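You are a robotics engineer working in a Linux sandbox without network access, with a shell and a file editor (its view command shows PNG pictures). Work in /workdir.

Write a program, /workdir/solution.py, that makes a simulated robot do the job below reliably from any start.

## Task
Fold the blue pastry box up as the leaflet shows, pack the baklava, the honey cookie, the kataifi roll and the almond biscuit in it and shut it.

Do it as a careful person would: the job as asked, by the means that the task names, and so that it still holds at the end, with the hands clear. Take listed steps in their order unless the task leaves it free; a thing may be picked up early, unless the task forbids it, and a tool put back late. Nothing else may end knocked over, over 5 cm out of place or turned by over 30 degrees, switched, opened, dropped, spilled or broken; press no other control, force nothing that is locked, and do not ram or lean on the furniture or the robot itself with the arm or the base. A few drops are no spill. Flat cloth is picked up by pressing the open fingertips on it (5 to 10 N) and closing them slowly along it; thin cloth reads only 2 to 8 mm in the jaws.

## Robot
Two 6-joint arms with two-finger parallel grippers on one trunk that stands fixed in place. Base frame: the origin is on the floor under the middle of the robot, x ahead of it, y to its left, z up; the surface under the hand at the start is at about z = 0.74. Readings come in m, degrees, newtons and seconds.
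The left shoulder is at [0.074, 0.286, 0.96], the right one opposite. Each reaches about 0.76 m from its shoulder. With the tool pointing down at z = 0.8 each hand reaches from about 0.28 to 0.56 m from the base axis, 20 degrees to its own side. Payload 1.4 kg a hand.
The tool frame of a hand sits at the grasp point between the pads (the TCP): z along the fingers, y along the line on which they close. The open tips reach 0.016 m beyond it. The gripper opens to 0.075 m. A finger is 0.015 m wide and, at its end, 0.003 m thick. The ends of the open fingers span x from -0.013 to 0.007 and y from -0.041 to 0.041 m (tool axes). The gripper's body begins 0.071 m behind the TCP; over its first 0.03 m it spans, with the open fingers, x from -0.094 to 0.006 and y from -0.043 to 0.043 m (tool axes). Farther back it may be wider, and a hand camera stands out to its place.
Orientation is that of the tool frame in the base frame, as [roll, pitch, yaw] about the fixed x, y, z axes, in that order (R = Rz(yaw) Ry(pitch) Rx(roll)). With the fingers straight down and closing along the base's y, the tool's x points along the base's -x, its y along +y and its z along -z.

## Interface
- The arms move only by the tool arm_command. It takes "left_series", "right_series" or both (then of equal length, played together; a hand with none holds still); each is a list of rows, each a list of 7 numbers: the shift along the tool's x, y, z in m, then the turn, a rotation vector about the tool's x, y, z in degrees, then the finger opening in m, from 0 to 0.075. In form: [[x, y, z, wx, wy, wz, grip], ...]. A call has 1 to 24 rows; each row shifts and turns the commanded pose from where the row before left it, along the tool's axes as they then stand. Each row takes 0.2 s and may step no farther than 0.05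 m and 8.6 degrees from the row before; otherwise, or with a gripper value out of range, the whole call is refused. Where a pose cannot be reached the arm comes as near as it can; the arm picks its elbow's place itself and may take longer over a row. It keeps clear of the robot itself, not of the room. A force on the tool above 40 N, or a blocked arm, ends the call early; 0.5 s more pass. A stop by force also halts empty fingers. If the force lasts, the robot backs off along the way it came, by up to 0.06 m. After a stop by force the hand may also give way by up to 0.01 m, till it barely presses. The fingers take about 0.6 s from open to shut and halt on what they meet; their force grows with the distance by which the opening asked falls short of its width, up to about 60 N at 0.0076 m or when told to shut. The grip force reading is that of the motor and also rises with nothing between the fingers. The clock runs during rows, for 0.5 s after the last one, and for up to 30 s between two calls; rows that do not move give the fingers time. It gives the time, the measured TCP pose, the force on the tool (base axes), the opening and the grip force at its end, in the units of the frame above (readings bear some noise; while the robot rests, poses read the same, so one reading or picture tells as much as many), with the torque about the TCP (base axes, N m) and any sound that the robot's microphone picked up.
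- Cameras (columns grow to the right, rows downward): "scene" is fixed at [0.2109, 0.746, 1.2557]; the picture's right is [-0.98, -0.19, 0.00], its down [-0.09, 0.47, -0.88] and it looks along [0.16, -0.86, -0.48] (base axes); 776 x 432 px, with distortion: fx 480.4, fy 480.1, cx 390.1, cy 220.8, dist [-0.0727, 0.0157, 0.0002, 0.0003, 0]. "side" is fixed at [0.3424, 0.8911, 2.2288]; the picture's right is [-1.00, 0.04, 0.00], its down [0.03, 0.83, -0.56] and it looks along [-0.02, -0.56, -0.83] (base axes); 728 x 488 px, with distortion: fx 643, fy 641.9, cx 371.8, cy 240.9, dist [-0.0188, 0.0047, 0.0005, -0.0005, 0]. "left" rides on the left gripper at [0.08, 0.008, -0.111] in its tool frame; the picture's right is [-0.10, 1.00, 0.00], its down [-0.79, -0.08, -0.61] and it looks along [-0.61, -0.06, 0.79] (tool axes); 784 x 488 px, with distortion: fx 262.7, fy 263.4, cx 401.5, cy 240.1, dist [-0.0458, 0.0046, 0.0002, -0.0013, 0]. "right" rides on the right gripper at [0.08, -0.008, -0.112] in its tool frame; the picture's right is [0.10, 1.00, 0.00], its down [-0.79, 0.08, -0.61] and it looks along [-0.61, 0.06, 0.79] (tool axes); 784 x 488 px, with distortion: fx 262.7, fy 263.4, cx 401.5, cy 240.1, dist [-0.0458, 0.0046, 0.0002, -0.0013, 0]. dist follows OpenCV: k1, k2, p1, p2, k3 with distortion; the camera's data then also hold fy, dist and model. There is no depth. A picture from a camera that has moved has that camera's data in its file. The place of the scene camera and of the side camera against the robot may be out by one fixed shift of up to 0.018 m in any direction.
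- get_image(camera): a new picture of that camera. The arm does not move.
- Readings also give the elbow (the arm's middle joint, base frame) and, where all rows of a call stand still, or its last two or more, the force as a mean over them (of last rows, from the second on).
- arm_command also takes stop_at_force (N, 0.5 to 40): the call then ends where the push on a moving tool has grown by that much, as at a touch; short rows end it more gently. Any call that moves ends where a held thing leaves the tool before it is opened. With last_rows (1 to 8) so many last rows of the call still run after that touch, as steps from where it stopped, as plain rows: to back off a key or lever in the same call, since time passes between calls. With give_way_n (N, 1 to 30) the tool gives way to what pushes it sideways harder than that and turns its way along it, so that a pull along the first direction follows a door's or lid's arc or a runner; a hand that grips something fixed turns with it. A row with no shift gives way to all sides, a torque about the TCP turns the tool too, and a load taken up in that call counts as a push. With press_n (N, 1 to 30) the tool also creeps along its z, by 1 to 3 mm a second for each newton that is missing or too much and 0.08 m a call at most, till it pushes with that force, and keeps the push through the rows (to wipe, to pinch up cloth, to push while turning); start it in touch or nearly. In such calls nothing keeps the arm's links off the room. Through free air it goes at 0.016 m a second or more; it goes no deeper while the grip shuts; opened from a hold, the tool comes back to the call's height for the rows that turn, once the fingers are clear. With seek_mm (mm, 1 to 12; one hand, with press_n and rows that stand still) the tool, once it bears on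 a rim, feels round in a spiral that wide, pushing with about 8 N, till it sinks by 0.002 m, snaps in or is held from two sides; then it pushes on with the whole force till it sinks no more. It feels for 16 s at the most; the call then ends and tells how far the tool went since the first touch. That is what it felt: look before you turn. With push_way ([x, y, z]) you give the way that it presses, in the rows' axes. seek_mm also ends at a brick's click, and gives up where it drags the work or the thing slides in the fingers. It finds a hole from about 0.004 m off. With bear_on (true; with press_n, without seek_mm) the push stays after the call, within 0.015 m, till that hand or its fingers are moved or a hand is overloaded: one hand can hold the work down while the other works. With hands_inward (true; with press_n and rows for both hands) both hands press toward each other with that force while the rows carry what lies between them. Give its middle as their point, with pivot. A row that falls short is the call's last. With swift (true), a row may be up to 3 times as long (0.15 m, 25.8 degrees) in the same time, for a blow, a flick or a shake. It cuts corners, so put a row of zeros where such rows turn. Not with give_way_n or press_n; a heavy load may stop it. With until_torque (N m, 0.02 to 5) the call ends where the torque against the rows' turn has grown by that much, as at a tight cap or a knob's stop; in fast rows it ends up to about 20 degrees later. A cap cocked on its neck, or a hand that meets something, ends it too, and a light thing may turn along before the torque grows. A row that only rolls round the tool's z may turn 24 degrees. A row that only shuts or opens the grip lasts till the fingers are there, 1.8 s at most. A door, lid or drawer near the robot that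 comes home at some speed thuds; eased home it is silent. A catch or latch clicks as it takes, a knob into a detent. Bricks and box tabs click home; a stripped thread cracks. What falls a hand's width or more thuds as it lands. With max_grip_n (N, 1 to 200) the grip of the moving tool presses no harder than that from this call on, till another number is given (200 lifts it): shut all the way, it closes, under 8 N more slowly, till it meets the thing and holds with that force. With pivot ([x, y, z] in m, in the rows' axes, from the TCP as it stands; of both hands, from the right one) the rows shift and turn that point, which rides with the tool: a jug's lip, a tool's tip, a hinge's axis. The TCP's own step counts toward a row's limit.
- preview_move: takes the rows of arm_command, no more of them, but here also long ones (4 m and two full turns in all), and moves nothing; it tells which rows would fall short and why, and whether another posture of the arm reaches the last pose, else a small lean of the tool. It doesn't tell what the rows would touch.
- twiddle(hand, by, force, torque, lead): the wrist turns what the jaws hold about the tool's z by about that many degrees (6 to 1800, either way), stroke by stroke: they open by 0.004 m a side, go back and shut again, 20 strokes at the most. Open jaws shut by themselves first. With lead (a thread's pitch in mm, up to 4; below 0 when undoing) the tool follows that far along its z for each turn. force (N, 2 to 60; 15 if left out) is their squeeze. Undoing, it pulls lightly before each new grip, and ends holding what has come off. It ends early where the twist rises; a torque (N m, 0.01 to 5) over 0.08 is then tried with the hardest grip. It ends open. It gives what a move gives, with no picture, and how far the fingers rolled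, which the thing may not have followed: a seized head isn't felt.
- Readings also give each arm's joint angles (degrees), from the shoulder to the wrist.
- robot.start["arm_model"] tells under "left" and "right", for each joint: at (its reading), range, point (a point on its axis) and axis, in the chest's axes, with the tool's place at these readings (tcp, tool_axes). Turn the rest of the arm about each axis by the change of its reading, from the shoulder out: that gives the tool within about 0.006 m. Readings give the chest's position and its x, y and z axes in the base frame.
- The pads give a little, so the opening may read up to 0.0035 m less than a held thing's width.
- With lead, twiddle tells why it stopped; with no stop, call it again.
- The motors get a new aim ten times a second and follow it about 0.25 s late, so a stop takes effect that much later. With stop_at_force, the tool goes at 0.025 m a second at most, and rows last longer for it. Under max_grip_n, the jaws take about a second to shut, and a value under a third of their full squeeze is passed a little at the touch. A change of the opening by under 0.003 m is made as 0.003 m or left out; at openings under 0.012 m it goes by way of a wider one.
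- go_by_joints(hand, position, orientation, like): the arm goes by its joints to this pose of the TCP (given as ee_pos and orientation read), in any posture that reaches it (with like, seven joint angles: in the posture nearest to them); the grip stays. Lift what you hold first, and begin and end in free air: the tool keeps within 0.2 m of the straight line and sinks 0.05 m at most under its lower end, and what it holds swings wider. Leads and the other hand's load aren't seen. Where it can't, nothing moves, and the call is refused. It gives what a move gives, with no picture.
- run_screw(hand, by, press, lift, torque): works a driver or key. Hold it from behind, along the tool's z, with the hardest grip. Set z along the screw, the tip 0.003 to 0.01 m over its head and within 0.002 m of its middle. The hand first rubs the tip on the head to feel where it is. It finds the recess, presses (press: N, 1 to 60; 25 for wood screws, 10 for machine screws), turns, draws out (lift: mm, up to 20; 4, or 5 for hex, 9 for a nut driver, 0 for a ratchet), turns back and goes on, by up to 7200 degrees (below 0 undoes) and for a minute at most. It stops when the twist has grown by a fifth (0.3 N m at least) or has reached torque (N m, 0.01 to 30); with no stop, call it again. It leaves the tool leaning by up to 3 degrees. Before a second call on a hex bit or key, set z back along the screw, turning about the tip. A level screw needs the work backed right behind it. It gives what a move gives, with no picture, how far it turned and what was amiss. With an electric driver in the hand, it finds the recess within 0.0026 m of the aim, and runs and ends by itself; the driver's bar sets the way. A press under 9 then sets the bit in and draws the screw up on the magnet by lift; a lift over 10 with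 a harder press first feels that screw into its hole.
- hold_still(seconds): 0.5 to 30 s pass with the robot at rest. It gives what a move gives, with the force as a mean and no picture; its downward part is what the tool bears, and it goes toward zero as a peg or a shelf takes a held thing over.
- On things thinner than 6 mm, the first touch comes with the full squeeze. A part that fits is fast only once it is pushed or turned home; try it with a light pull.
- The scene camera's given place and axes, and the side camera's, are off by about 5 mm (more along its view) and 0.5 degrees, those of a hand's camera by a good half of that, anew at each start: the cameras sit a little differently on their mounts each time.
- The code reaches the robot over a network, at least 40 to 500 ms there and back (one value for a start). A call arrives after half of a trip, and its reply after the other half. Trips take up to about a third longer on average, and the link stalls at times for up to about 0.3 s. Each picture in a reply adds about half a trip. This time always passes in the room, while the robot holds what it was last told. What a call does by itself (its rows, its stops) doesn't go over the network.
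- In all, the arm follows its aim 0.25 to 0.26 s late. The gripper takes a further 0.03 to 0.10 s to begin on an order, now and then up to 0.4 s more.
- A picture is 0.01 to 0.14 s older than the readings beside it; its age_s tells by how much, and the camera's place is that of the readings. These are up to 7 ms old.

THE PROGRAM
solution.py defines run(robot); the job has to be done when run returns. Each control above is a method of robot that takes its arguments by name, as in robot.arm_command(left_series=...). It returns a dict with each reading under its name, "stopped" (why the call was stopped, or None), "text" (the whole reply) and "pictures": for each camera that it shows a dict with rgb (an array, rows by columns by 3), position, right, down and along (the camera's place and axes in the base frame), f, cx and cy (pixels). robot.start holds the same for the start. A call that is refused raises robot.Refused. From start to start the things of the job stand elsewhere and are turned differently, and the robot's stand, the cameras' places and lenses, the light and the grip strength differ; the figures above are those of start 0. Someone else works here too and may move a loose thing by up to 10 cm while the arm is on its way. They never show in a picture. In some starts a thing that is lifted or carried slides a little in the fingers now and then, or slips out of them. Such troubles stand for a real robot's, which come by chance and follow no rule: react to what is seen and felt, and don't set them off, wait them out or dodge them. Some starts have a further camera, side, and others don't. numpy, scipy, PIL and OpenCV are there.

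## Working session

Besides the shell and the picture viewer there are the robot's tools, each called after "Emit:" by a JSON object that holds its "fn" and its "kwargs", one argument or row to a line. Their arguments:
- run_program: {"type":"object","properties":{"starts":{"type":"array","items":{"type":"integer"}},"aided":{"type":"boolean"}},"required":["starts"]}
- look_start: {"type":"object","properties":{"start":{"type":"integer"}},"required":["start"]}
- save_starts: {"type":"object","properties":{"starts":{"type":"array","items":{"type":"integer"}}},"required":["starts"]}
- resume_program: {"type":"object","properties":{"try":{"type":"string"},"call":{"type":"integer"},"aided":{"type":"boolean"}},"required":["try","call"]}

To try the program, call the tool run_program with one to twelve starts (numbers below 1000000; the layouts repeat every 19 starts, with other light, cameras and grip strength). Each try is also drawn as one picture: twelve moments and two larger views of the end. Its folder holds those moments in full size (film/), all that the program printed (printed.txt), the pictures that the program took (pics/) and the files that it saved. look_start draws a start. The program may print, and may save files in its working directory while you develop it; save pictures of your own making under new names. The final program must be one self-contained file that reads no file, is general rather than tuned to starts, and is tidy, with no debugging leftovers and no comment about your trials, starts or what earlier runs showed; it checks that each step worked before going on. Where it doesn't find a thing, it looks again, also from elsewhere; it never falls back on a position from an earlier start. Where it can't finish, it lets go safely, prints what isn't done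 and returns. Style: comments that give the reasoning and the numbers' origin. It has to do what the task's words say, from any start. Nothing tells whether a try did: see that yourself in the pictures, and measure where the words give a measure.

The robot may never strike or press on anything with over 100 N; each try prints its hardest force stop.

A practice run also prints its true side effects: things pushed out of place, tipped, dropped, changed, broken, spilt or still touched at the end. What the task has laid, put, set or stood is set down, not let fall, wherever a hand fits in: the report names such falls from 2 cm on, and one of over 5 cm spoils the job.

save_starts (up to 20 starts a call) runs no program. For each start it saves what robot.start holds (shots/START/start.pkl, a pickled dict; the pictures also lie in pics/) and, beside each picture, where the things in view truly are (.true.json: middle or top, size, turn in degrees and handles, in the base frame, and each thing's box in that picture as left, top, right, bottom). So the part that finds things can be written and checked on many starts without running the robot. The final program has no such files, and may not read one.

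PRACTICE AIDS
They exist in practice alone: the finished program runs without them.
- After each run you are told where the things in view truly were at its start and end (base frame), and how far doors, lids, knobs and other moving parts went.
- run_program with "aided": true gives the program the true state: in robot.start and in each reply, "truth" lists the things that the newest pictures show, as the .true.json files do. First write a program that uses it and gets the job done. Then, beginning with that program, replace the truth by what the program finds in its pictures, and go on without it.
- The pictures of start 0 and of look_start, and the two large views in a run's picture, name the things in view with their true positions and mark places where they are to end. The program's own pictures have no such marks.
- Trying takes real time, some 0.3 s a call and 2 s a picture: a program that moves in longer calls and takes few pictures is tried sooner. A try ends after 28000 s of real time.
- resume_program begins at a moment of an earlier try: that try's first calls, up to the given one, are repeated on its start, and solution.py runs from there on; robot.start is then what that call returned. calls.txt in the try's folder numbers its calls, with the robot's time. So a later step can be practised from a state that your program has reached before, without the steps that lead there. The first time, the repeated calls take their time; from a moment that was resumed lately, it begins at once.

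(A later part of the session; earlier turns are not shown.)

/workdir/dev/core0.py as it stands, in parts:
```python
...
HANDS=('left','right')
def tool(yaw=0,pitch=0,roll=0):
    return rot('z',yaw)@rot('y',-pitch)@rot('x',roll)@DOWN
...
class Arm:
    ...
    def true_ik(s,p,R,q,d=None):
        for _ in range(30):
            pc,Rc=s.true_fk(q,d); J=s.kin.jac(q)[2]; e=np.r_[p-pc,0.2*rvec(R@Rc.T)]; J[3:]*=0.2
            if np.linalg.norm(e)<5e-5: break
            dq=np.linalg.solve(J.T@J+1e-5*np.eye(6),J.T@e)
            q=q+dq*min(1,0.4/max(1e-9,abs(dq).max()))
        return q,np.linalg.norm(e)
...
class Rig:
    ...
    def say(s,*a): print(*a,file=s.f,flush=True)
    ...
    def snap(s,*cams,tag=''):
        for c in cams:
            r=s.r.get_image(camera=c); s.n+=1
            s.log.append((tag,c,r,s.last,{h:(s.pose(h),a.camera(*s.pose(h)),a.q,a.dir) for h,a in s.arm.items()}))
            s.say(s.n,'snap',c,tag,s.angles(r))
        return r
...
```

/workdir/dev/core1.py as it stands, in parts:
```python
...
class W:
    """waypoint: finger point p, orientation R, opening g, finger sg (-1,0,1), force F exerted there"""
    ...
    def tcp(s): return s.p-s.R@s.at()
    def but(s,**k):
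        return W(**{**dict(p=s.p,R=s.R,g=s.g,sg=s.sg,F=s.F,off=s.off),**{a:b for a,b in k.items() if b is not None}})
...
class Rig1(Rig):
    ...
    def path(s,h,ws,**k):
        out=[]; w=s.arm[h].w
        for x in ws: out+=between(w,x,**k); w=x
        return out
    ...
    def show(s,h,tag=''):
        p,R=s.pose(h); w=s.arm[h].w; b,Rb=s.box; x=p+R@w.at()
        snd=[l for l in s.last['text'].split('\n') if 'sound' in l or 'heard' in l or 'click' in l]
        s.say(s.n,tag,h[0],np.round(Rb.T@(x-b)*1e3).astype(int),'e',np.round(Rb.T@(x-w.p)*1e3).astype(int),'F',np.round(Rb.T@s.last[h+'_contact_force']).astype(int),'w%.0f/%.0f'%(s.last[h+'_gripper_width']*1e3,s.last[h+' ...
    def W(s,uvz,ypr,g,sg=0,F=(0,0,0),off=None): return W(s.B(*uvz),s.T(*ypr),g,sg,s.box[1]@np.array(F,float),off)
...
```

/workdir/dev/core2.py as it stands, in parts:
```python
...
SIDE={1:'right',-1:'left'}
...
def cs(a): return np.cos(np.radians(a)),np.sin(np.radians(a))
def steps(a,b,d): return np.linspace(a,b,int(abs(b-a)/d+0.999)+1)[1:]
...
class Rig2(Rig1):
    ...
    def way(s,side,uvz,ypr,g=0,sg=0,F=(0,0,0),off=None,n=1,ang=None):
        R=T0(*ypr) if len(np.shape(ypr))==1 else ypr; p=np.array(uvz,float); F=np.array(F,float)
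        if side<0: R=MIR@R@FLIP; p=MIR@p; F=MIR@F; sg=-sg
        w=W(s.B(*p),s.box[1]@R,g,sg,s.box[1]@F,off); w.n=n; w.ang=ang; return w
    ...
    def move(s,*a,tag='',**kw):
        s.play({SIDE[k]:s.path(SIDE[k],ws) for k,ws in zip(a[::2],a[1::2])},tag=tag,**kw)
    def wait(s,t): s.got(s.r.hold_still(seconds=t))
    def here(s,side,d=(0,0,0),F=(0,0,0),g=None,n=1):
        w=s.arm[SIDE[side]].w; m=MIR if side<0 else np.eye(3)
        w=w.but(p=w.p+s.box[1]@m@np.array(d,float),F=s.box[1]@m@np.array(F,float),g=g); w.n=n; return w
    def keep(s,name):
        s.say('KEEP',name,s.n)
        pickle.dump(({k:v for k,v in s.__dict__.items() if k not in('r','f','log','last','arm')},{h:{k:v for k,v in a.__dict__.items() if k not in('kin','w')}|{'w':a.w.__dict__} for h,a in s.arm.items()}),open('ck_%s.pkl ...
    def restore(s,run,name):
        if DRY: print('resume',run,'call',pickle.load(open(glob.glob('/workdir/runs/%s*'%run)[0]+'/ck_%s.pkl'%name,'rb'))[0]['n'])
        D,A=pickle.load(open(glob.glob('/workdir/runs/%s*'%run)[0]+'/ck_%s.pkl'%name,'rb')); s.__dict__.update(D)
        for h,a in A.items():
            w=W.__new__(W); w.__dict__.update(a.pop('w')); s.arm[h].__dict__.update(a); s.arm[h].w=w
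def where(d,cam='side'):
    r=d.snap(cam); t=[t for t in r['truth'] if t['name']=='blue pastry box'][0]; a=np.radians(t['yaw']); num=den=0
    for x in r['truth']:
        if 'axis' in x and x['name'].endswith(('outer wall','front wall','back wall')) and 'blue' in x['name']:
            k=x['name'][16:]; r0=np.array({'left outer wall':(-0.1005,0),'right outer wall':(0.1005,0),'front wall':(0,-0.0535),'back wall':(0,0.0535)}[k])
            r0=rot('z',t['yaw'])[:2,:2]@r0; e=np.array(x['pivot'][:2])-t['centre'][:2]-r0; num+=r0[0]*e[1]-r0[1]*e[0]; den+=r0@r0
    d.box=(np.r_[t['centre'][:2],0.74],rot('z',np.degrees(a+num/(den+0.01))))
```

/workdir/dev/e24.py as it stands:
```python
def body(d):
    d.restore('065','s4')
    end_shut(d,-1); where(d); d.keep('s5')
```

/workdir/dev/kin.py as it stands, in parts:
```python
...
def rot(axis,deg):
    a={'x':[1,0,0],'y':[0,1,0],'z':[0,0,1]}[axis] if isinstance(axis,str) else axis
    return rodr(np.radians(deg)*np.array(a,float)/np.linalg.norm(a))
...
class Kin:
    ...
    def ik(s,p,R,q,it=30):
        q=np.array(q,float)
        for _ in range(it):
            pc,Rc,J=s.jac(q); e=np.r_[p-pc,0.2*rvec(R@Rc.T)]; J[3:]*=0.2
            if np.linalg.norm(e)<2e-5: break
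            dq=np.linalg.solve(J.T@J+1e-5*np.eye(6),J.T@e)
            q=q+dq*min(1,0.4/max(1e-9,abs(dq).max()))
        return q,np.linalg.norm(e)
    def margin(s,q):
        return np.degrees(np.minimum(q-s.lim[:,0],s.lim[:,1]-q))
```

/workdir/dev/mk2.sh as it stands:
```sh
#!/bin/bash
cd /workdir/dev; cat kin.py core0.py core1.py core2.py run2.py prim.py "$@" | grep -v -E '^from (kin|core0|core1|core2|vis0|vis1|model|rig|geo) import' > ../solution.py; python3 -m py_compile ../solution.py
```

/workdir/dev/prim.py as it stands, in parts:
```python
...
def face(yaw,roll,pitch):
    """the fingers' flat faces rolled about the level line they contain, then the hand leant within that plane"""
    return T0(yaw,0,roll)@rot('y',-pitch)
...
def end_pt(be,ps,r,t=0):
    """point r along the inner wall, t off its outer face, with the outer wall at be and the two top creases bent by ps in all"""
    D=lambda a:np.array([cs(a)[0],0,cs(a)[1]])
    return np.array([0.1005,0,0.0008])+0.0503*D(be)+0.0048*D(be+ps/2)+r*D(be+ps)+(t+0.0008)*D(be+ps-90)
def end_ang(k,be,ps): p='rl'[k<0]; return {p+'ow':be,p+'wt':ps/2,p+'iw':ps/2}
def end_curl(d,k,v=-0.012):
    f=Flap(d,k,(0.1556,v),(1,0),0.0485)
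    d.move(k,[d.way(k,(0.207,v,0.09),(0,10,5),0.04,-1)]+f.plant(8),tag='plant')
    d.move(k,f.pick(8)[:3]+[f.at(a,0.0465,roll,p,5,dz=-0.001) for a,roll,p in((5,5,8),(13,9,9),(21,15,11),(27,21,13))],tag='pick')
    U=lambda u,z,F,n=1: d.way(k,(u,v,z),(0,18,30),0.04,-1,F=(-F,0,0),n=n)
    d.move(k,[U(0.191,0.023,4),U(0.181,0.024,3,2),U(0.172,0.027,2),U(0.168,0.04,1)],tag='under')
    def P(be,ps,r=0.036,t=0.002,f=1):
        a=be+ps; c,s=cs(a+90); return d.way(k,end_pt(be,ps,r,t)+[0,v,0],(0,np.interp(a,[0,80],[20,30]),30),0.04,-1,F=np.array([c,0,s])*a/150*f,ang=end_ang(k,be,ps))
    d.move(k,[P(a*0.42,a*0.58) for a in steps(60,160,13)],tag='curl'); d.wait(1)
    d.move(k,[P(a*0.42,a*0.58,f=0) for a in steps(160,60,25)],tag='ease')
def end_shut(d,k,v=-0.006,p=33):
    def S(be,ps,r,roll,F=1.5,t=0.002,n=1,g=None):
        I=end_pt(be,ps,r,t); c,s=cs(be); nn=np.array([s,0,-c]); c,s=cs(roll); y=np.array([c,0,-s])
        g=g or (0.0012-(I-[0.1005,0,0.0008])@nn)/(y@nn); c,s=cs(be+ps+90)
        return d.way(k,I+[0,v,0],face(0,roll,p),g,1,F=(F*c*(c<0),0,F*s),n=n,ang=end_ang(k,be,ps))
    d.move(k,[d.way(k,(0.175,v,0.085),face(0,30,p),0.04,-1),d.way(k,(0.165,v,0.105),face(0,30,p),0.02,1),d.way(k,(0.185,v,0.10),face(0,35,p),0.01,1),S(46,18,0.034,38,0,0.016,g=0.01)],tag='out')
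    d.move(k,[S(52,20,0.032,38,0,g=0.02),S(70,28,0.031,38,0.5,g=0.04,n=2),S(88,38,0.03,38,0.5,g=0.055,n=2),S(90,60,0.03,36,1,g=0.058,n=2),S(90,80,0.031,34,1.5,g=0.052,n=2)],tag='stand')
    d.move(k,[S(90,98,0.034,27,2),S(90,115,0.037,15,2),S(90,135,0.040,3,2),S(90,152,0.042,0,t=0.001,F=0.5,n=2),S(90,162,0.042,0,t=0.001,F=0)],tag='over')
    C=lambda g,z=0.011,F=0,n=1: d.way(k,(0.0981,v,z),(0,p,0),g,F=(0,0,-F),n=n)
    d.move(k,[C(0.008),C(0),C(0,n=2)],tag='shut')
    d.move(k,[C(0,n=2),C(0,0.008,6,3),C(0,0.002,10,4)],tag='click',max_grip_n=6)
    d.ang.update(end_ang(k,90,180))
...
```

Emit:
{"fn": "resume_program", "kwargs": {
  "try": "065_start18",
  "call": 101,
  "aided": true
}}

```text
start 18: the program ran to its end; ended at 217 s after 6 calls; force stops 0; side effects: sweet box is still touched; sweet box left side is still touched; sweet box left inner is still touched; picture: runs/066_start18/film.png
truly, at the start (base frame, m): blue pastry box middle [0.408, -0.043, 0.741], turned -97.0 degrees; baklava middle [0.404, 0.317, 0.759], turned -5.0 degrees; blue pastry box inside top [0.412, -0.043, 0.742], turned -97.0 degrees; honey cookie middle [0.416, 0.392, 0.759], turned -12.0 degrees; kataifi roll middle [0.54, -0.393, 0.759], turned -2.0 degrees; almond biscuit middle [0.536, -0.318, 0.759], turned 5.0 degrees; blue pastry box right front ear middle [0.316, -0.153, 0.741], turned to -0.0 degrees (shut 90.0, open 0.0); blue pastry box right outer wall middle [0.392, -0.168, 0.741], turned to 0.0 degrees (shut 90.0, open 0.0); blue pastry box front wall middle [0.331, -0.033, 0.741], turned to 0.0 degrees (shut 90.0, open 0.0); blue pastry box right wall top middle [0.388, -0.195, 0.741], turned to 0.0 degrees (shut 90.0, open 0.0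); blue pastry box left front ear middle [0.348, 0.088, 0.741], turned to -0.0 degrees (shut 90.0, open 0.0); blue pastry box right inner wall middle [0.385, -0.221, 0.741], turned to 0.0 degrees (shut 90.0, open 0.0); blue pastry box right back ear middle [0.469, -0.173, 0.741], turned to 0.0 degrees (shut 90.0, open 0.0); blue pastry box left outer wall middle [0.424, 0.082, 0.741], turned to 0.0 degrees (shut 90.0, open 0.0); blue pastry box left wall top middle [0.428, 0.109, 0.741], turned to 0.0 degrees (shut 90.0, open 0.0); blue pastry box back wall middle [0.486, -0.053, 0.741], turned to -0.0 degrees (shut 90.0, open 0.0)
truly, at the end (base frame, m): blue pastry box middle [0.405, -0.042, 0.741], turned -88.0 degrees; baklava middle [0.404, 0.317, 0.759], turned -5.0 degrees; honey cookie middle [0.416, 0.392, 0.759], turned -12.0 degrees; kataifi roll middle [0.54, -0.393, 0.759], turned -2.0 degrees; almond biscuit middle [0.536, -0.318, 0.759], turned 5.0 degrees; blue pastry box left outer wall middle [0.401, 0.059, 0.766], turned to 90.5 degrees (shut 90.0, open 0.0); blue pastry box left inner wall middle [0.401, 0.055, 0.769], turned to 124.4 degrees (shut 90.0, open 0.0); blue pastry box left front ear middle [0.37, 0.056, 0.765], turned to 90.0 degrees (shut 90.0, open 0.0); blue pastry box right inner wall middle [0.408, -0.138, 0.766], turned to 89.6 degrees (shut 90.0, open 0.0); blue pastry box right front ear middle [0.377, -0.141, 0.765], turned to 89.5 degrees (shut 90.0, open 0.0); blue pastry box right outer wall middle [0.408, -0.142, 0.766], turned to 89.5 degrees (shut 90.0, open 0.0); blue pastry box left wall top middle [0.401, 0.057, 0.792], turned to 55.1 degrees (shut 90.0, open 0.0); blue pastry box right wall top middle [0.408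, -0.14, 0.791], turned to 90.5 degrees (shut 90.0, open 0.0); blue pastry box left back ear middle [0.432, 0.058, 0.764], turned to 90.0 degrees (shut 90.0, open 0.0); blue pastry box right back ear middle [0.438, -0.139, 0.764], turned to 89.5 degrees (shut 90.0, open 0.0); blue pastry box front wall middle [0.35, -0.043, 0.766], turned to 87.9 degrees (shut 90.0, open 0.0)
truly, parts that move: blue pastry box right front ear turns from 90 (shut) to 0 (open) degrees: -0 at the start, -0 to 100.6 on the way, 89.5 at the end; blue pastry box right outer wall turns from 90 (shut) to 0 (open) degrees: 0 at the start, 0 to 90.5 on the way, 89.5 at the end; blue pastry box front wall turns from 90 (shut) to 0 (open) degrees: 0 at the start, 0 to 87.9 on the way, 87.9 at the end; blue pastry box right wall top turns from 90 (shut) to 0 (open) degrees: 0 at the start, 0 to 102.6 on the way, 90.5 at the end; blue pastry box left front ear turns from 90 (shut) to 0 (open) degrees: -0 at the start, -0 to 90 on the way, 90 at the end; blue pastry box right inner wall turns from 90 (shut) to 0 (open) degrees: 0 at the start, 0 to 107.3 on the way, 89.6 at the end; blue pastry box right back ear turns from 90 (shut) to 0 (open) degrees: 0 at the start, 0 to 92.5 on the way, 89.5 at the end; blue pastry box left outer wall turns from 90 (shut) to 0 (open) degrees: 0 at the start, 0 to 90.6 on the way, 90.5 at the end
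```

```bash
cd /workdir && cat $(ls -d runs/*|tail -1)/log.txt; python3 - <<'E'
import json,glob
for n in range(19):
    T={}
    for f in glob.glob('/workdir/shots/%d/pics/*.true.json'%n):
        for t in json.load(open(f))['things']: T[t['name']]=t
    b=T['blue pastry box']
    print(n,b['centre'][:2],b['yaw'],*['%s(%.2f %.2f %.0f)'%(k[0]+k[1],*T[k]['centre'][:2],T[k]['yaw']) if k in T else k+'?' for k in('baklava','honey cookie','kataifi roll','almond biscuit')],[k for k in T if 'blue' not in k and k not in('baklava','honey cookie','kataifi roll','almond biscuit')])
print([ (k,T[k].get('size')) for k in T if 'size' in T[k]])
E
```

```text
102 out l [-167   -9   61] e [ 1 -3 -3] F [-1 -1  3] w10/0 
103 stand l [-70  -8  57] e [-3 -2 -6] F [-2 -1  0] w52/0  box(0.405 -0.041 0.741 y-88 t0) lwt=21 liw=77 low=78
104 over l [-80  -6  13] e [1 0 1] F [ 1 -1  2] w21/1  liw=139 low=90 lfe=90 lwt=18
105 shut l [-96  -7  11] e [ 2 -1  0] F [3 0 0] w5/52  box(0.405 -0.042 0.741 y-88 t0) liw=128 lwt=52
106 click l [-97  -8   0] e [ 1 -2 -2] F [ 0 -2 13] w6/6  liw=124 lwt=55
107 snap side  
KEEP s5 107
0 [0.27, -0.106] -91.0 ba(0.34 0.24 -33) ho(0.39 0.30 -40) ka(0.32 -0.40 66) al(0.25 -0.37 73) []
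1 [0.255, 0.116] -116.0 ba(0.35 0.50 115) ho(0.28 0.47 108) ka(0.23 -0.26 -152) al(0.28 -0.33 -145) ['oblong sweet dish']
2 [0.499, 0.07] 61.0 ba(0.48 0.36 100) ho(0.40 0.35 93) ka(0.62 -0.40 131) al(0.57 -0.46 138) []
3 [0.409, 0.01] -125.0 ba(0.66 0.38 178) ho(0.65 0.30 171) ka(0.51 -0.36 81) al(0.43 -0.35 88) ['brass thumb nut']
4 [0.271, 0.035] -62.0 ba(0.42 0.32 22) ho(0.40 0.40 15) ka(0.28 -0.38 -153) al(0.32 -0.44 -146) ['oblong sweet dish']
5 [0.398, -0.065] -73.0 ba(0.56 0.39 -102) ho(0.64 0.37 -109) ka(0.51 -0.34 120) al(0.45 -0.39 127) []
6 [0.348, 0.141] 113.0 ba(0.41 0.40 42) ho(0.36 0.46 35) ka(0.50 -0.29 119) al(0.43 -0.33 126) ['oblong sweet dish']
7 [0.431, -0.013] 109.0 ba(0.45 0.33 -154) ho(0.47 0.26 -161) ka(0.52 -0.46 64) al(0.45 -0.43 71) []
8 [0.28, 0.101] -80.0 ba(0.50 0.42 136) ho(0.44 0.36 129) ka(0.45 -0.25 176) al(0.45 -0.32 -177) ['oblong sweet dish']
9 [0.332, 0.025] -109.0 ba(0.38 0.37 -178) ho(0.38 0.30 175) ka(0.43 -0.35 114) al(0.36 -0.39 121) []
10 [0.402, -0.079] -103.0 ba(0.37 0.34 -45) ho(0.43 0.39 -52) ka(0.51 -0.35 -148) al(0.56 -0.41 -141) []
11 [0.373, 0.066] 63.0 ba(0.43 0.39 -67) ho(0.50 0.41 -74) ka(0.34 -0.37 -126) al(0.40 -0.41 -119) []
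12 [0.355, -0.088] 73.0 ba(0.41 0.28 -98) ho(0.49 0.27 -105) ka(0.51 -0.38 -133) al(0.57 -0.43 -126) []
13 [0.529, -0.063] 99.0 ba(0.49 0.41 -150) ho(0.53 0.34 -157) ka(0.30 -0.36 -106) al(0.37 -0.37 -99) ['oblong sweet dish']
14 [0.413, -0.104] -69.0 ba(0.42 0.28 -76) ho(0.50 0.29 -83) ka(0.41 -0.47 -52) al(0.47 -0.42 -45) []
15 [0.432, 0.101] -78.0 ba(0.46 0.45 138) ho(0.40 0.40 131) ka(0.51 -0.27 -85) al(0.59 -0.26 -78) []
16 [0.383, 0.016] -63.0 ba(0.62 0.36 -174) ho(0.63 0.28 179) ka(0.49 -0.40 -9) al(0.50 -0.32 -2) ['brass thumb nut', 'hopper lid', 'white batter hopper']
17 [0.398, -0.048] -125.0 ba(0.64 0.28 122) ho(0.57 0.24 115) ka(0.50 -0.40 -65) al(0.56 -0.36 -58) ['oblong sweet dish']
18 [0.408, -0.043] -97.0 ba(0.40 0.32 -5) ho(0.42 0.39 -12) ka(0.54 -0.39 -2) al(0.54 -0.32 5) []
[('blue pastry box', [0.201, 0.107, 0.002]), ('baklava', [0.054, 0.032, 0.028]), ('blue pastry box inside', [0.162, 0.081]), ('honey cookie', [0.054, 0.032, 0.028]), ('kataifi roll', [0.054, 0.032, 0.028]), ('almond biscuit', [0.054, 0.032, 0.028])]
```

```bash
cd /workdir/dev && python3 - <<'E'
s=open('prim.py').read()
i=s.index("    d.move(k,[U(0.191,0.023,4)"); j=s.index("def end_shut")
s=s[:i]+'''    d.move(k,[U(0.196,0.020,3),U(0.190,0.012,2.5,3)],tag='under')
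    def P(be,ps,r=0.036,t=0.002,f=1):
        a=be+ps; c,s=cs(a+90); return d.way(k,end_pt(be,ps,r,t)+[0,v,0],(0,np.interp(a,[0,80],[20,30]),30),0.04,-1,F=np.array([c,0,s])*f,ang=end_ang(k,be,ps))
    d.move(k,[P(5,28,t=0.009),P(14,30,t=0.005),P(24,32),P(35,34)],tag='curl')
    d.move(k,[P(be,36) for be in steps(35,90,11)]+[P(90,48,0.033),P(90,62,0.03)],tag='curl'); d.wait(1)
    d.move(k,[P(80,40,f=0),P(60,30,f=0),P(40,22,f=0)],tag='ease')
'''+s[j:]
s=s.replace("[d.way(k,(0.175,v,0.085),face(0,30,p),0.04,-1),d.way(k,(0.165,v,0.105),face(0,30,p),0.02,1)","[d.way(k,(0.178,v,0.088),face(0,30,p),0.04,-1),d.way(k,(0.165,v,0.105),face(0,30,p),0.02,1)")
open('prim.py','w').write(s)
open('e24.py','w').write('''def body(d):
    d.restore('065','s3')
    end_curl(d,-1); where(d); d.keep('s4')
    end_shut(d,-1); where(d); d.keep('s5')
''')
E
./mk2.sh e24.py && python3 dry2.py | head -1
```

```text
resume 065 call 94
```

Emit:
{"fn": "resume_program", "kwargs": {
  "try": "065_start18",
  "call": 94,
  "aided": true
}}

```text
start 18: the program ran to its end; ended at 218 s after 14 calls; force stops 0; side effects: sweet box is still touched; sweet box left side is still touched; sweet box left inner is still touched; picture: runs/067_start18/film.png
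truly, at the start (base frame, m): blue pastry box middle [0.408, -0.043, 0.741], turned -97.0 degrees; baklava middle [0.404, 0.317, 0.759], turned -5.0 degrees; blue pastry box inside top [0.412, -0.043, 0.742], turned -97.0 degrees; honey cookie middle [0.416, 0.392, 0.759], turned -12.0 degrees; kataifi roll middle [0.54, -0.393, 0.759], turned -2.0 degrees; almond biscuit middle [0.536, -0.318, 0.759], turned 5.0 degrees; blue pastry box right front ear middle [0.316, -0.153, 0.741], turned to -0.0 degrees (shut 90.0, open 0.0); blue pastry box right outer wall middle [0.392, -0.168, 0.741], turned to 0.0 degrees (shut 90.0, open 0.0); blue pastry box front wall middle [0.331, -0.033, 0.741], turned to 0.0 degrees (shut 90.0, open 0.0); blue pastry box right wall top middle [0.388, -0.195, 0.741], turned to 0.0 degrees (shut 90.0, open 0.0); blue pastry box left front ear middle [0.348, 0.088, 0.741], turned to -0.0 degrees (shut 90.0, open 0.0); blue pastry box right inner wall middle [0.385, -0.221, 0.741], turned to 0.0 degrees (shut 90.0, open 0.0); blue pastry box right back ear middle [0.469, -0.173, 0.741], turned to 0.0 degrees (shut 90.0, open 0.0); blue pastry box left outer wall middle [0.424, 0.082, 0.741], turned to 0.0 degrees (shut 90.0, open 0.0); blue pastry box left wall top middle [0.428, 0.109, 0.741], turned to 0.0 degrees (shut 90.0, open 0.0); blue pastry box back wall middle [0.486, -0.053, 0.741], turned to -0.0 degrees (shut 90.0, open 0.0)
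truly, at the end (base frame, m): blue pastry box middle [0.405, -0.042, 0.741], turned -88.0 degrees; baklava middle [0.404, 0.317, 0.759], turned -5.0 degrees; honey cookie middle [0.416, 0.392, 0.759], turned -12.0 degrees; kataifi roll middle [0.54, -0.393, 0.759], turned -2.0 degrees; almond biscuit middle [0.536, -0.318, 0.759], turned 5.0 degrees; blue pastry box left outer wall middle [0.402, 0.059, 0.766], turned to 89.5 degrees (shut 90.0, open 0.0); blue pastry box left inner wall middle [0.402, 0.054, 0.766], turned to 89.6 degrees (shut 90.0, open 0.0); blue pastry box left front ear middle [0.371, 0.056, 0.765], turned to 89.5 degrees (shut 90.0, open 0.0); blue pastry box right inner wall middle [0.408, -0.138, 0.766], turned to 89.6 degrees (shut 90.0, open 0.0); blue pastry box right front ear middle [0.377, -0.141, 0.765], turned to 89.5 degrees (shut 90.0, open 0.0); blue pastry box right outer wall middle [0.408, -0.143, 0.766], turned to 89.5 degrees (shut 90.0, open 0.0); blue pastry box left wall top middle [0.402, 0.057, 0.791], turned to 90.9 degrees (shut 90.0, open 0.0); blue pastry box right wall top middle [0.408, -0.141, 0.791], turned to 90.5 degrees (shut 90.0, open 0.0); blue pastry box left back ear middle [0.433, 0.058, 0.765], turned to 89.5 degrees (shut 90.0, open 0.0); blue pastry box right back ear middle [0.439, -0.14, 0.765], turned to 89.5 degrees (shut 90.0, open 0.0); blue pastry box front wall middle [0.351, -0.044, 0.766], turned to 89.1 degrees (shut 90.0, open 0.0)
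truly, parts that move: blue pastry box right front ear turns from 90 (shut) to 0 (open) degrees: -0 at the start, -0 to 100.6 on the way, 89.5 at the end; blue pastry box right outer wall turns from 90 (shut) to 0 (open) degrees: 0 at the start, 0 to 90.5 on the way, 89.5 at the end; blue pastry box front wall turns from 90 (shut) to 0 (open) degrees: 0 at the start, 0 to 89.1 on the way, 89.1 at the end; blue pastry box right wall top turns from 90 (shut) to 0 (open) degrees: 0 at the start, 0 to 102.6 on the way, 90.5 at the end; blue pastry box left front ear turns from 90 (shut) to 0 (open) degrees: -0 at the start, -0 to 90.4 on the way, 89.5 at the end; blue pastry box right inner wall turns from 90 (shut) to 0 (open) degrees: 0 at the start, 0 to 107.3 on the way, 89.6 at the end; blue pastry box right back ear turns from 90 (shut) to 0 (open) degrees: 0 at the start, 0 to 92.5 on the way, 89.5 at the end; blue pastry box left outer wall turns from 90 (shut) to 0 (open) degrees: 0 at the start, 0 to 90.5 on the way, 89.5 at the end
```

```bash
cd /workdir && cat $(ls -d runs/*|tail -1)/log.txt
```

```text
95 plant l [-207  -13   -1] e [ 0 -1 -1] F [-2 -2  8] w40/0 
96 pick l [-197  -13   17] e [ 0 -1 -4] F [-4  3  1] w40/2  liw=9 lwt=9 low=2
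97 under l [-199  -13    8] e [-9 -1 -4] F [-6 -1  2] w40/2  liw=7 lwt=7 low=-0
98 curl l [-160  -11   68] e [0 1 1] F [-1 -1 -2] w40/0  liw=12 lwt=20 low=35
99 curl l [-70 -11  73] e [3 1 1] F [ 0 -1  3] w40/0  liw=14 lwt=41 lfe=90 low=90
101 ease l [-159  -11   67] e [2 1 0] F [0 0 1] w40/0  liw=3 lwt=19 low=47
102 snap side  
KEEP s4 102
103 out l [-169   -7   63] e [-1 -1 -1] F [0 1 2] w10/0 
104 stand l [-72  -9  56] e [-4 -3 -7] F [-2 -1  2] w52/0  box(0.405 -0.041 0.741 y-88 t0) lwt=67 low=90 liw=13
105 over l [-79  -5  14] e [2 1 2] F [0 0 4] w21/0  box(0.405 -0.042 0.741 y-88 t0) liw=55 lwt=103
106 shut l [-96  -5  15] e [3 1 4] F [2 1 1] w6/52  liw=106 lwt=74
107 click l [-97  -7   0] e [ 1 -1 -2] F [ 2 -1 12] w6/4  liw=90 lwt=91 heard: click, click
108 snap side  
KEEP s5 108
```

```bash
cd /workdir/dev && cat > r3.py <<'E'
from core2 import *
import json
def face(yaw,roll,pitch): return tool(yaw,0,roll)@rot('y',-pitch)
st=pickle.load(open('../shots/0/start.pkl','rb')); K={h:Kin(st,h) for h in HANDS}
def ok(h,p,R):
    k=K[h]; q0=np.radians([np.degrees(np.arctan2(p[1]-k.pt[0][1],p[0]-0.07))*(1 if h=='right' else -1),50,90,40,90,0])
    best=-99
    for j6 in(-60,60):
        q0[5]=np.radians(j6); q,e=k.ik(p,R,q0,60)
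        if e<1e-3: best=max(best,k.margin(q).min())
    return best
for n in range(19):
    T={}
    for f in glob.glob('/workdir/shots/%d/pics/*.true.json'%n):
        for t in json.load(open(f))['things']: T[t['name']]=t
    out=[]
    for name in('baklava','honey cookie','kataifi roll','almond biscuit'):
        t=T[name]; h='left' if t['centre'][1]>0 else 'right'; p=np.r_[t['centre'][:2],0.765]; o=[]
        for dy in(0,90):
            res=None
            for roll in(0,5,10,15,20,25,30):
                good=[(pitch,y,sr) for y in(t['yaw']+dy,t['yaw']+dy+180) for pitch in(0,10,20,30,40) for sr in({1,-1} if roll else {1}) if min(ok(h,p+[0,0,dz],face(y,sr*roll,pitch)) for dz in(0,0.04))>4]
                if good: res=(roll,sorted({g[0] for g in good})); break
            o.append('r%d p%d-%d'%(res[0],res[1][0],res[1][-1]) if res else 'none')
        out.append(name[:2]+' '+'|'.join(o))
    print(n,*['%-26s'%x for x in out],flush=True)
E
timeout 560 python3 r3.py
```

```text
0 ba r0 p0-40|r0 p0-40       ho r0 p0-40|r0 p0-40       ka r0 p0-40|r0 p0-40       al r0 p0-40|r0 p0-30      
1 ba r0 p0-40|r0 p0-40       ho r0 p0-40|r0 p0-40       ka r0 p0-20|r0 p0-40       al r0 p0-40|r0 p0-40      
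2 ba r0 p0-40|r0 p0-40       ho r0 p0-40|r0 p0-40       ka r0 p30-40|r0 p30-40     al r0 p20-40|r0 p0-40     
3 ba r0 p30-40|r15 p30-40    ho r0 p30-40|r15 p0-40     ka r0 p0-40|r0 p0-40       al r0 p0-40|r0 p0-40      
4 ba r0 p0-40|r0 p0-40       ho r0 p0-40|r0 p0-40       ka r0 p0-40|r0 p0-40       al r0 p0-40|r0 p0-40      
5 ba r0 p0-40|r0 p10-40      ho r5 p30-40|r0 p30-40     ka r0 p0-40|r0 p0-40       al r0 p0-40|r0 p0-40      
6 ba r0 p0-40|r0 p0-40       ho r0 p0-40|r0 p0-40       ka r0 p0-40|r0 p0-40       al r0 p0-40|r0 p0-40      
7 ba r0 p0-40|r0 p0-40       ho r0 p0-40|r0 p0-40       ka r0 p0-40|r0 p0-40       al r0 p0-40|r0 p0-40      
8 ba r0 p0-40|r0 p0-40       ho r0 p0-40|r0 p0-40       ka r0 p0-40|r0 p0-40       al r0 p0-40|r0 p0-40      
9 ba r0 p0-40|r0 p0-40       ho r0 p0-40|r0 p0-40       ka r0 p0-40|r0 p0-40       al r0 p0-40|r0 p0-40      
10 ba r0 p0-40|r0 p0-40       ho r0 p0-40|r0 p0-40       ka r0 p0-40|r0 p0-40       al r0 p10-40|r0 p10-40    
11 ba r0 p0-40|r0 p0-40       ho r0 p0-40|r0 p0-40       ka r0 p0-40|r0 p0-40       al r0 p0-40|r0 p0-40      
12 ba r0 p0-40|r0 p0-40       ho r0 p0-40|r0 p0-40       ka r0 p0-40|r0 p0-40       al r0 p0-40|r0 p10-40     
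13 ba r0 p0-40|r0 p0-40       ho r0 p0-40|r0 p0-40       ka r0 p0-40|r0 p0-40       al r0 p0-40|r0 p0-40      
14 ba r0 p0-40|r0 p0-40       ho r0 p0-40|r0 p0-40       ka r0 p0-40|r0 p0-40       al r0 p0-40|r0 p0-40      
15 ba r0 p0-40|r0 p0-40       ho r0 p0-40|r0 p0-40       ka r0 p0-40|r0 p0-40       al r0 p0-40|r0 p20-40     
16 ba r0 p20-40|r10 p0-30     ho r0 p20-40|r10 p0-30     ka r0 p0-40|r0 p0-40       al r0 p0-40|r0 p0-40      
17 ba r0 p40-40|r0 p30-40     ho r0 p10-40|r0 p10-40     ka r0 p0-40|r0 p0-40       al r0 p10-40|r0 p10-40    
18 ba r0 p0-40|r0 p0-40       ho r0 p0-40|r0 p0-40       ka r0 p10-40|r0 p0-40      al r0 p0-40|r0 p0-40      
```

```bash
cd /workdir/dev && cat >> prim.py <<'E'
EU=np.array([1.,0,0]); LIDH=np.array([0,0.0535,0.0507])
def lid_axes(la): c,s=cs(la); return np.array([0,-s,c]),np.array([0,-c,-s])
def wing_way(d,k,la,ph,g,r=0.027,sl=0.062,p=48,n=1):
    es,en=lid_axes(la); c,s=cs(ph); ew=EU*c+en*s; eo=EU*s-en*c; c,s=cs(p); z=-ew*s-es*c
    return d.way(k,LIDH+0.0925*EU+sl*es+r*ew,np.array([np.cross(-eo,z),-eo,z]).T,g,0,off=(-0.002,0,0.007),n=n,ang={'l':la,'rl'[k<0]+'lw':ph})
def wing_turn(d,k,la=0,peak=115):
    E=lambda ph,g=0.0006,**a: wing_way(d,k,la,ph,g,**a)
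    d.move(k,[E(0,0.04,r=0.075,sl=0.08),E(0,0.04),E(0,0.012,n=3),E(0,n=2)],tag='pinch')
    d.move(k,[E(ph) for ph in steps(0,peak,8)],tag='turn'); d.wait(1)
    d.move(k,[E(ph) for ph in steps(peak,65,8)]+[E(65,0.03,n=3),E(65,0.03,r=0.065,sl=0.07)],tag='ease')
def wing_pinch(d,k,la=0,sl=0.055,p=50):
    es,en=lid_axes(la)
    def P(a,nn,back,ph,F=0,n=1):
        return d.way(k,LIDH+(0.0925+a)*EU+sl*es+nn*en,face(90,-la,p),nn+back,1,F=-EU*F,off=(-0.002,0,0.015),n=n,ang={'rl'[k<0]+'lw':ph})
    d.move(k,[P(0.06,0.035,0.015,60),P(0.035,0.025,0.018,60),P(0.012,0.025,0.016,65),P(0,0.025,0.012,90,1),P(-0.013,0.025,0.007,118,1),P(-0.022,0.022,0.003,135,0.5),P(-0.027,0.012,0.002,155,n=2),P(-0.028,0.004,0.001,172,n=2)],tag='press'); d.wait(2); d.show(SIDE[k])
    d.move(k,[P(-0.024,0.022,0.006,135,n=2),P(-0.01,0.028,0.012,110),P(0.03,0.028,0.016,95)],tag='off')
def front_hold(d,k,u=0.06,N=12):
    C=lambda z,g,F=0,n=1: d.way(k,(u,-0.0535,z),(90,35,0),g,0,(0,0,-F),n=n)
    return [C(0.075,0.03),C(0.01,0.03),C(0.002,0.03,n=2),C(0.002,0.03,N)]
def tuck_way(d,k,la,ta,g,u=0.03,r=0.024,p=22,n=1):
    es,en=lid_axes(la)
    return d.way(k,LIDH+u*EU+0.1045*es+r*lid_axes(la+ta)[0],face(90,-la-ta,p),g,0,off=(-0.002,0,0.007),n=n,ang={'l':la,'tf':ta})
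def tuck_turn(d,k,la=0,back=-65,lean=50):
    E=lambda la,ta,g=0.0006,**a: tuck_way(d,k,la,ta,g,**a)
    d.move(k,[E(la,10,0.05,r=0.07),E(la,10,0.05),E(la,10,0.012,n=3),E(la,10,n=2)],tag='pinch')
    d.move(k,[E(la+(back-la)*t,10+(lean-back-10)*t) for t in steps(0,1,0.1)],tag='turn'); d.wait(2)
    d.move(k,[E(back+28*t,lean-back-50*t) for t in steps(0,1,0.2)]+[E(back+28,lean-back-50,0.04,n=3),E(back+28,lean-back-50,0.04,r=0.07)],tag='ease')
E
cat > e24.py <<'E'
def body(d):
    d.restore('067','s5'); d.ang.update(low=90,lwt=90,liw=90,row=90,rwt=90,riw=90,bw=90,fw=90,lfe=90,rfe=90,lbe=90,rbe=90)
    d.move(-1,[d.here(-1,g=0.025,n=3),d.here(-1,(0,-0.01,0.065),g=0.025),d.way(-1,(0.15,0.0,0.11),(45,40,0),0.04)],tag='leave',max_grip_n=200); where(d)
    wing_turn(d,-1); where(d); wing_pinch(d,-1); where(d); d.keep('w1')
    d.move(-1,[d.way(-1,(0.12,-0.03,0.11),(90,40,0),0.03)]+front_hold(d,-1),tag='hold')
    d.move(1,[d.here(1),d.here(1,(0,-0.01,0.07)),d.way(1,(0.15,0.0,0.11),(45,40,0),0.04)],tag='leave'); where(d)
    wing_turn(d,1); where(d); wing_pinch(d,1); where(d); d.keep('w2')
    d.move(1,[d.way(1,(0.12,0.03,0.21),(90,35,-5),0.05)],tag='up')
    tuck_turn(d,1); where(d); d.keep('w3')
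E
./mk2.sh e24.py && python3 dry2.py | sed -E 's/[lr]:[lr](ow|wt|iw|fe) [^;]*;//g'
```

```text
resume 067 call 108
leave (11):   
pinch (13): l:llw -1 f1_1 12;
turn (15): l:llw -1 f1_1 0; hands 21 l5 l5 14;
ease (11): l:llw -1 f1_1 6;
press (18): l:llw -2 f-1_1 16; l:l 0 f1_1 17; l:tf 0 f1_4 17;
off (4): l:llw 1 f-1_1 2;
hold (11): hands 17 f-1_3 motor 8;    
leave (13): hands 15 f1_3 f1_3 6;    
pinch (13):     r:rlw -1 f1_1 12;
turn (15):     r:rlw -1 f-1_1 8; hands 4 f-1_3 cam 14;
ease (11): hands 14 f-1_3 stalk 0;     r:rlw -1 f-1_1 2;
press (18):     r:rlw -2 f1_1 16; r:l 0 f-1_1 17; r:tf 0 f-1_3 17;
off (4):     r:rlw 1 f1_1 2;
up (3):    
pinch (10):     r:tf -1 f-1_1 9;
turn (10):     r:tf -1 f-1_1 4; hands 18 f1_3 body 9;
ease (10): hands 19 l4 f1_3 8;     r:tf -1 f-1_1 2;
dry run over, 58 s
```

```bash
cd /workdir/dev && sed -i 's/def wing_turn(d,k,la=0,peak=115)/def wing_turn(d,k,la=0,peak=106)/; s/def front_hold(d,k,u=0.06,N=12)/def front_hold(d,k,u=0.047,N=14)/' prim.py && sed -i 's/d.way(-1,(0.12,-0.03,0.11),(90,40,0),0.03)\]/d.way(-1,(0.12,-0.055,0.10),(90,40,0),0.03)]/; s/d.here(1,(0,-0.01,0.07)),d.way(1,(0.15,0.0,0.11),(45,40,0),0.04)/d.here(1,(0.015,-0.015,0.07)),d.way(1,(0.16,0.0,0.11),(30,35,0),0.04)/' e24.py && ./mk2.sh e24.py && python3 dry2.py | grep -o -E '^[a-z]+ \([0-9]+\)|(hands|l:l(iw|wt|ow)|cmd)[^;]*' | tr '\n' ' '
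```

```text
leave (11) l:low 2 f1_3 0 l:lwt 1 f-1_1 0 l:liw -0 f-1_1 0 pinch (13) turn (14) ease (10) press (18) off (4) hold (13) hands 15 f-1_3 motor 6 leave (11) hands 16 f-1_3 motor 0 pinch (15) turn (14) hands 12 f-1_3 stalk 13 ease (10) hands 17 f-1_3 stalk 0 press (18) off (4) pinch (10) turn (10) hands 13 body body 9 ease (10) hands 16 l4 f1_3 8 
```

Emit:
{"fn": "resume_program", "kwargs": {
  "try": "067_start18",
  "call": 108,
  "aided": true
}}

```text
start 18: the program ran to its end; ended at 283 s after 29 calls; force stops 0; side effects: sweet box is still touched; picture: runs/068_start18/film.png
truly, at the start (base frame, m): blue pastry box middle [0.408, -0.043, 0.741], turned -97.0 degrees; baklava middle [0.404, 0.317, 0.759], turned -5.0 degrees; blue pastry box inside top [0.412, -0.043, 0.742], turned -97.0 degrees; honey cookie middle [0.416, 0.392, 0.759], turned -12.0 degrees; kataifi roll middle [0.54, -0.393, 0.759], turned -2.0 degrees; almond biscuit middle [0.536, -0.318, 0.759], turned 5.0 degrees; blue pastry box right front ear middle [0.316, -0.153, 0.741], turned to -0.0 degrees (shut 90.0, open 0.0); blue pastry box right outer wall middle [0.392, -0.168, 0.741], turned to 0.0 degrees (shut 90.0, open 0.0); blue pastry box front wall middle [0.331, -0.033, 0.741], turned to 0.0 degrees (shut 90.0, open 0.0); blue pastry box right wall top middle [0.388, -0.195, 0.741], turned to 0.0 degrees (shut 90.0, open 0.0); blue pastry box left front ear middle [0.348, 0.088, 0.741], turned to -0.0 degrees (shut 90.0, open 0.0); blue pastry box right inner wall middle [0.385, -0.221, 0.741], turned to 0.0 degrees (shut 90.0, open 0.0); blue pastry box right back ear middle [0.469, -0.173, 0.741], turned to 0.0 degrees (shut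 90.0, open 0.0); blue pastry box left outer wall middle [0.424, 0.082, 0.741], turned to 0.0 degrees (shut 90.0, open 0.0); blue pastry box left wall top middle [0.428, 0.109, 0.741], turned to 0.0 degrees (shut 90.0, open 0.0); blue pastry box back wall middle [0.486, -0.053, 0.741], turned to -0.0 degrees (shut 90.0, open 0.0)
truly, at the end (base frame, m): blue pastry box middle [0.407, -0.042, 0.741], turned -88.0 degrees; baklava middle [0.404, 0.317, 0.759], turned -5.0 degrees; blue pastry box inside top [0.411, -0.042, 0.742], turned -88.0 degrees; honey cookie middle [0.416, 0.392, 0.759], turned -12.0 degrees; kataifi roll middle [0.54, -0.393, 0.759], turned -2.0 degrees; almond biscuit middle [0.536, -0.318, 0.759], turned 5.0 degrees; blue pastry box left front ear middle [0.372, 0.055, 0.765], turned to 89.5 degrees (shut 90.0, open 0.0); blue pastry box front wall middle [0.353, -0.044, 0.766], turned to 89.6 degrees (shut 90.0, open 0.0); blue pastry box tuck flap middle [0.502, -0.039, 0.9], turned to 61.0 degrees (shut 90.0, open 0.0); blue pastry box left inner wall middle [0.403, 0.054, 0.766], turned to 89.3 degrees (shut 90.0, open 0.0); blue pastry box left outer wall middle [0.403, 0.059, 0.766], turned to 89.5 degrees (shut 90.0, open 0.0); blue pastry box left wall top middle [0.403, 0.056, 0.791], turned to 90.4 degrees (shut 90.0, open 0.0); blue pastry box left back ear middle [0.433, 0.058, 0.765], turned to 89.5 degrees (shut 90.0, open 0.0); blue pastry box right lid wing middle [0.476, -0.129, 0.847], turned to 98.5 degrees (shut 90.0, open 0.0); blue pastry box lid middle [0.487, -0.039, 0.836], turned to -29.3 degrees (shut 90.0, open 0.0); blue pastry box back wall middle [0.46, -0.04, 0.766], turned to 89.1 degrees (shut 90.0, open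 0.0)
truly, parts that move: blue pastry box right front ear turns from 90 (shut) to 0 (open) degrees: -0 at the start, -0 to 89.5 on the way, 89.5 at the end; blue pastry box right outer wall turns from 90 (shut) to 0 (open) degrees: 0 at the start, 0 to 89.5 on the way, 89.5 at the end; blue pastry box front wall turns from 90 (shut) to 0 (open) degrees: 0 at the start, 0 to 89.6 on the way, 89.6 at the end; blue pastry box right wall top turns from 90 (shut) to 0 (open) degrees: 0 at the start, 0 to 90.7 on the way, 90.1 at the end; blue pastry box left front ear turns from 90 (shut) to 0 (open) degrees: -0 at the start, -0 to 90.4 on the way, 89.5 at the end; blue pastry box right inner wall turns from 90 (shut) to 0 (open) degrees: 0 at the start, 0 to 89.8 on the way, 89.3 at the end; blue pastry box right back ear turns from 90 (shut) to 0 (open) degrees: 0 at the start, 0 to 89.5 on the way, 89.5 at the end; blue pastry box left outer wall turns from 90 (shut) to 0 (open) degrees: 0 at the start, 0 to 90.5 on the way, 89.5 at the end
```

```bash
cd /workdir && cat $(ls -d runs/*|tail -1)/log.txt
```

```text
109 leave l [-149    0  110] e [1 0 0] F [1 4 0] w40/0  fw=89 bw=89
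110 snap side  
111 pinch l [-121   51  109] e [-2 -3 -4] F [-1 -2  0] w1/52  ~bw=92
112 turn l [-85  26 109] e [ 0 -2 -4] F [-3 -2  0] w1/52  llw=104
114 ease l [-118   -1  126] e [2 4 5] F [ 2  3 -1] w30/0  llw=56
115 snap side  
116 press l [-73  50 102] e [-9  0 -4] F [-3 -3  0] w5/1  llw=172
117  l [-73  50 102] e [-9  0 -4] F [-2 -4  0] w5/1 
118 off l [-122   27  103] e [ 0  1 -2] F [ 2  5 -1] w44/0  llw=99
119 snap side  
KEEP w1 119
120 hold l [-51 -55  -1] e [-4 -1 -3] F [-2 -1 20] w30/0 
121 leave r [158  -1 108] e [-2 -1 -2] F [ 0 -1 -2] w40/0 
122 snap side  
123 pinch r [118  54 119] e [-2  0  7] F [1 0 2] w1/52 
124 turn r [ 86  30 118] e [1 3 5] F [ 2 -4  3] w1/52  rlw=106 l=4
126 ease r [116  -5 120] e [-4  0 -1] F [-1  2  0] w30/0  box(0.406 -0.042 0.741 y-88 t0) rlw=57 ~bw=89
127 snap side  
128 press r [ 72  49 102] e [ 7 -1 -3] F [ 2 -2  1] w5/2  rlw=172 l=-0
129  r [ 72  49 102] e [ 7 -1 -3] F [ 3 -1  1] w5/2 
130 off r [122  27 107] e [-1  1  1] F [-1 -4  0] w44/0  rlw=99
131 snap side  
KEEP w2 131
132 up r [120  30 207] e [ 0  0 -3] F [ 1 -3 -2] w50/0 
133 pinch r [ 28  50 177] e [-2  0 -1] F [0 0 3] w1/49  tf=9
134 turn r [ 28 132 116] e [-2  2  6] F [ 1 -2  4] w1/49  tf=110 l=-54 bw=85
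136 ease r [ 28  83 196] e [-2 -1  0] F [ 1 -1 -1] w40/0  box(0.407 -0.042 0.741 y-88 t0) tf=61 l=-29 bw=89
137 snap side  
KEEP w3 137
```

```bash
cd /workdir/dev && cat >> prim.py <<'E'
PAD=(-0.002,0,0.007)
def lean(yaw,pitch,roll=0): return tool(yaw,0,roll)@rot('y',-pitch)
def feasible(d,h,ws):
    a=d.arm[h]; q=a.qd; m=99
    for w in d.path(h,ws):
        q,e=a.true_ik(w.tcp(),w.R,q)
        if e>1e-3: return -99
        m=min(m,a.kin.margin(q).min())
    return m
def pack(d,k,name,u):
    h=SIDE[k]; t=d.truth[name]; c=np.r_[t['centre'][:2],0.763]; by=np.degrees(np.arctan2(d.box[1][1,1],d.box[1][0,1])); best=None
    P=lambda p,R,g,n=1: (lambda w:(setattr(w,'n',n),w)[1])(W(p,R,g,off=PAD))
    for p in(35,42):
        for yaw in (t['yaw']-by+90)%180-90+by+np.array([0,180,-180]):
            R=lean(yaw,p); over=d.way(k,(0.13,0,0.10),(0,p,0),0.055,off=PAD)
            mid=P((c+[0,0,0.07]+over.p)/2,lean((yaw+by)/2,p),0.055)
            ws=[over,mid,P(c+[0,0,0.06],R,0.055),P(c+[0,0,0.012],R,0.055),P(c,R,0.055,2)]; m=feasible(d,h,ws)-(p-35)
            if best is None or m>best[0]: best=(m,p,ws)
    m,p,ws=best; d.say('plan',name,m,p)
    d.move(k,ws,tag='reach',max_grip_n=4); d.move(k,[d.here(k,g=0),d.here(k,g=0,n=2)],tag='grip')
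    roll=-5*(u>0.04); G=lambda z,g=0,n=1,F=0: d.way(k,(u,0.002,z),face(0,roll,p),g,off=PAD,n=n,F=(0,0,-F))
    d.move(k,[w.but(g=0) for w in ws[-2::-1]]+[G(0.09),G(0.03),G(0.0195,n=3)],tag='carry'); wd=d.last[h+'_gripper_width']
    d.move(k,[G(0.0195,wd+0.007),G(0.0195,wd+0.007,2),G(0.05,wd+0.007,3),G(0.10,wd+0.007)],tag='drop',max_grip_n=200)
    d.snap('side'); t=d.truth[name]; d.say(name,np.round(d.box[1].T@(t['centre']-d.box[0])*1e3),t['yaw']-by,t.get('tilt'))
E
cat > e24.py <<'E'
def body(d):
    d.restore('068','w3')
    d.move(1,[d.way(1,(0.14,0.02,0.19),(70,35,-10),0.05),d.way(1,(0.20,0.0,0.12),(0,35,0),0.05)],tag='up')
    d.move(-1,[d.here(-1),d.here(-1,(0,0,0.08)),d.way(-1,(0.15,-0.04,0.11),(45,35,0),0.05),d.way(-1,(0.2,0,0.12),(0,35,0),0.05)],tag='leave'); where(d)
    pack(d,-1,'baklava',0.0615); pack(d,-1,'honey cookie',0.0205); d.move(-1,[d.way(-1,(0.2,0,0.12),(0,35,0),0.05)],tag='away')
    pack(d,1,'almond biscuit',0.0615); pack(d,1,'kataifi roll',0.0205); d.keep('p4')
E
./mk2.sh e24.py && python3 dry2.py | grep -v dish; grep plan /tmp/dry/log.txt
```

```text
resume 068 call 137
drop (8): l:low -1 f1_2 0; l:lwt -1 f1_2 0; l:lfe 1 f1_2 0; l:lbe 2 f1_1 0;
drop (8): r:row -1 f-1_2 0; r:rwt -1 f-1_2 0; r:rfe 1 f-1_2 0; r:rbe 2 f-1_1 0;
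dry run over, 53 s
plan baklava 37.00134310892238 35
plan honey cookie 43.23433451570625 35
plan almond biscuit 45.12515580361749 35
plan kataifi roll 46.073523090325715 35
```

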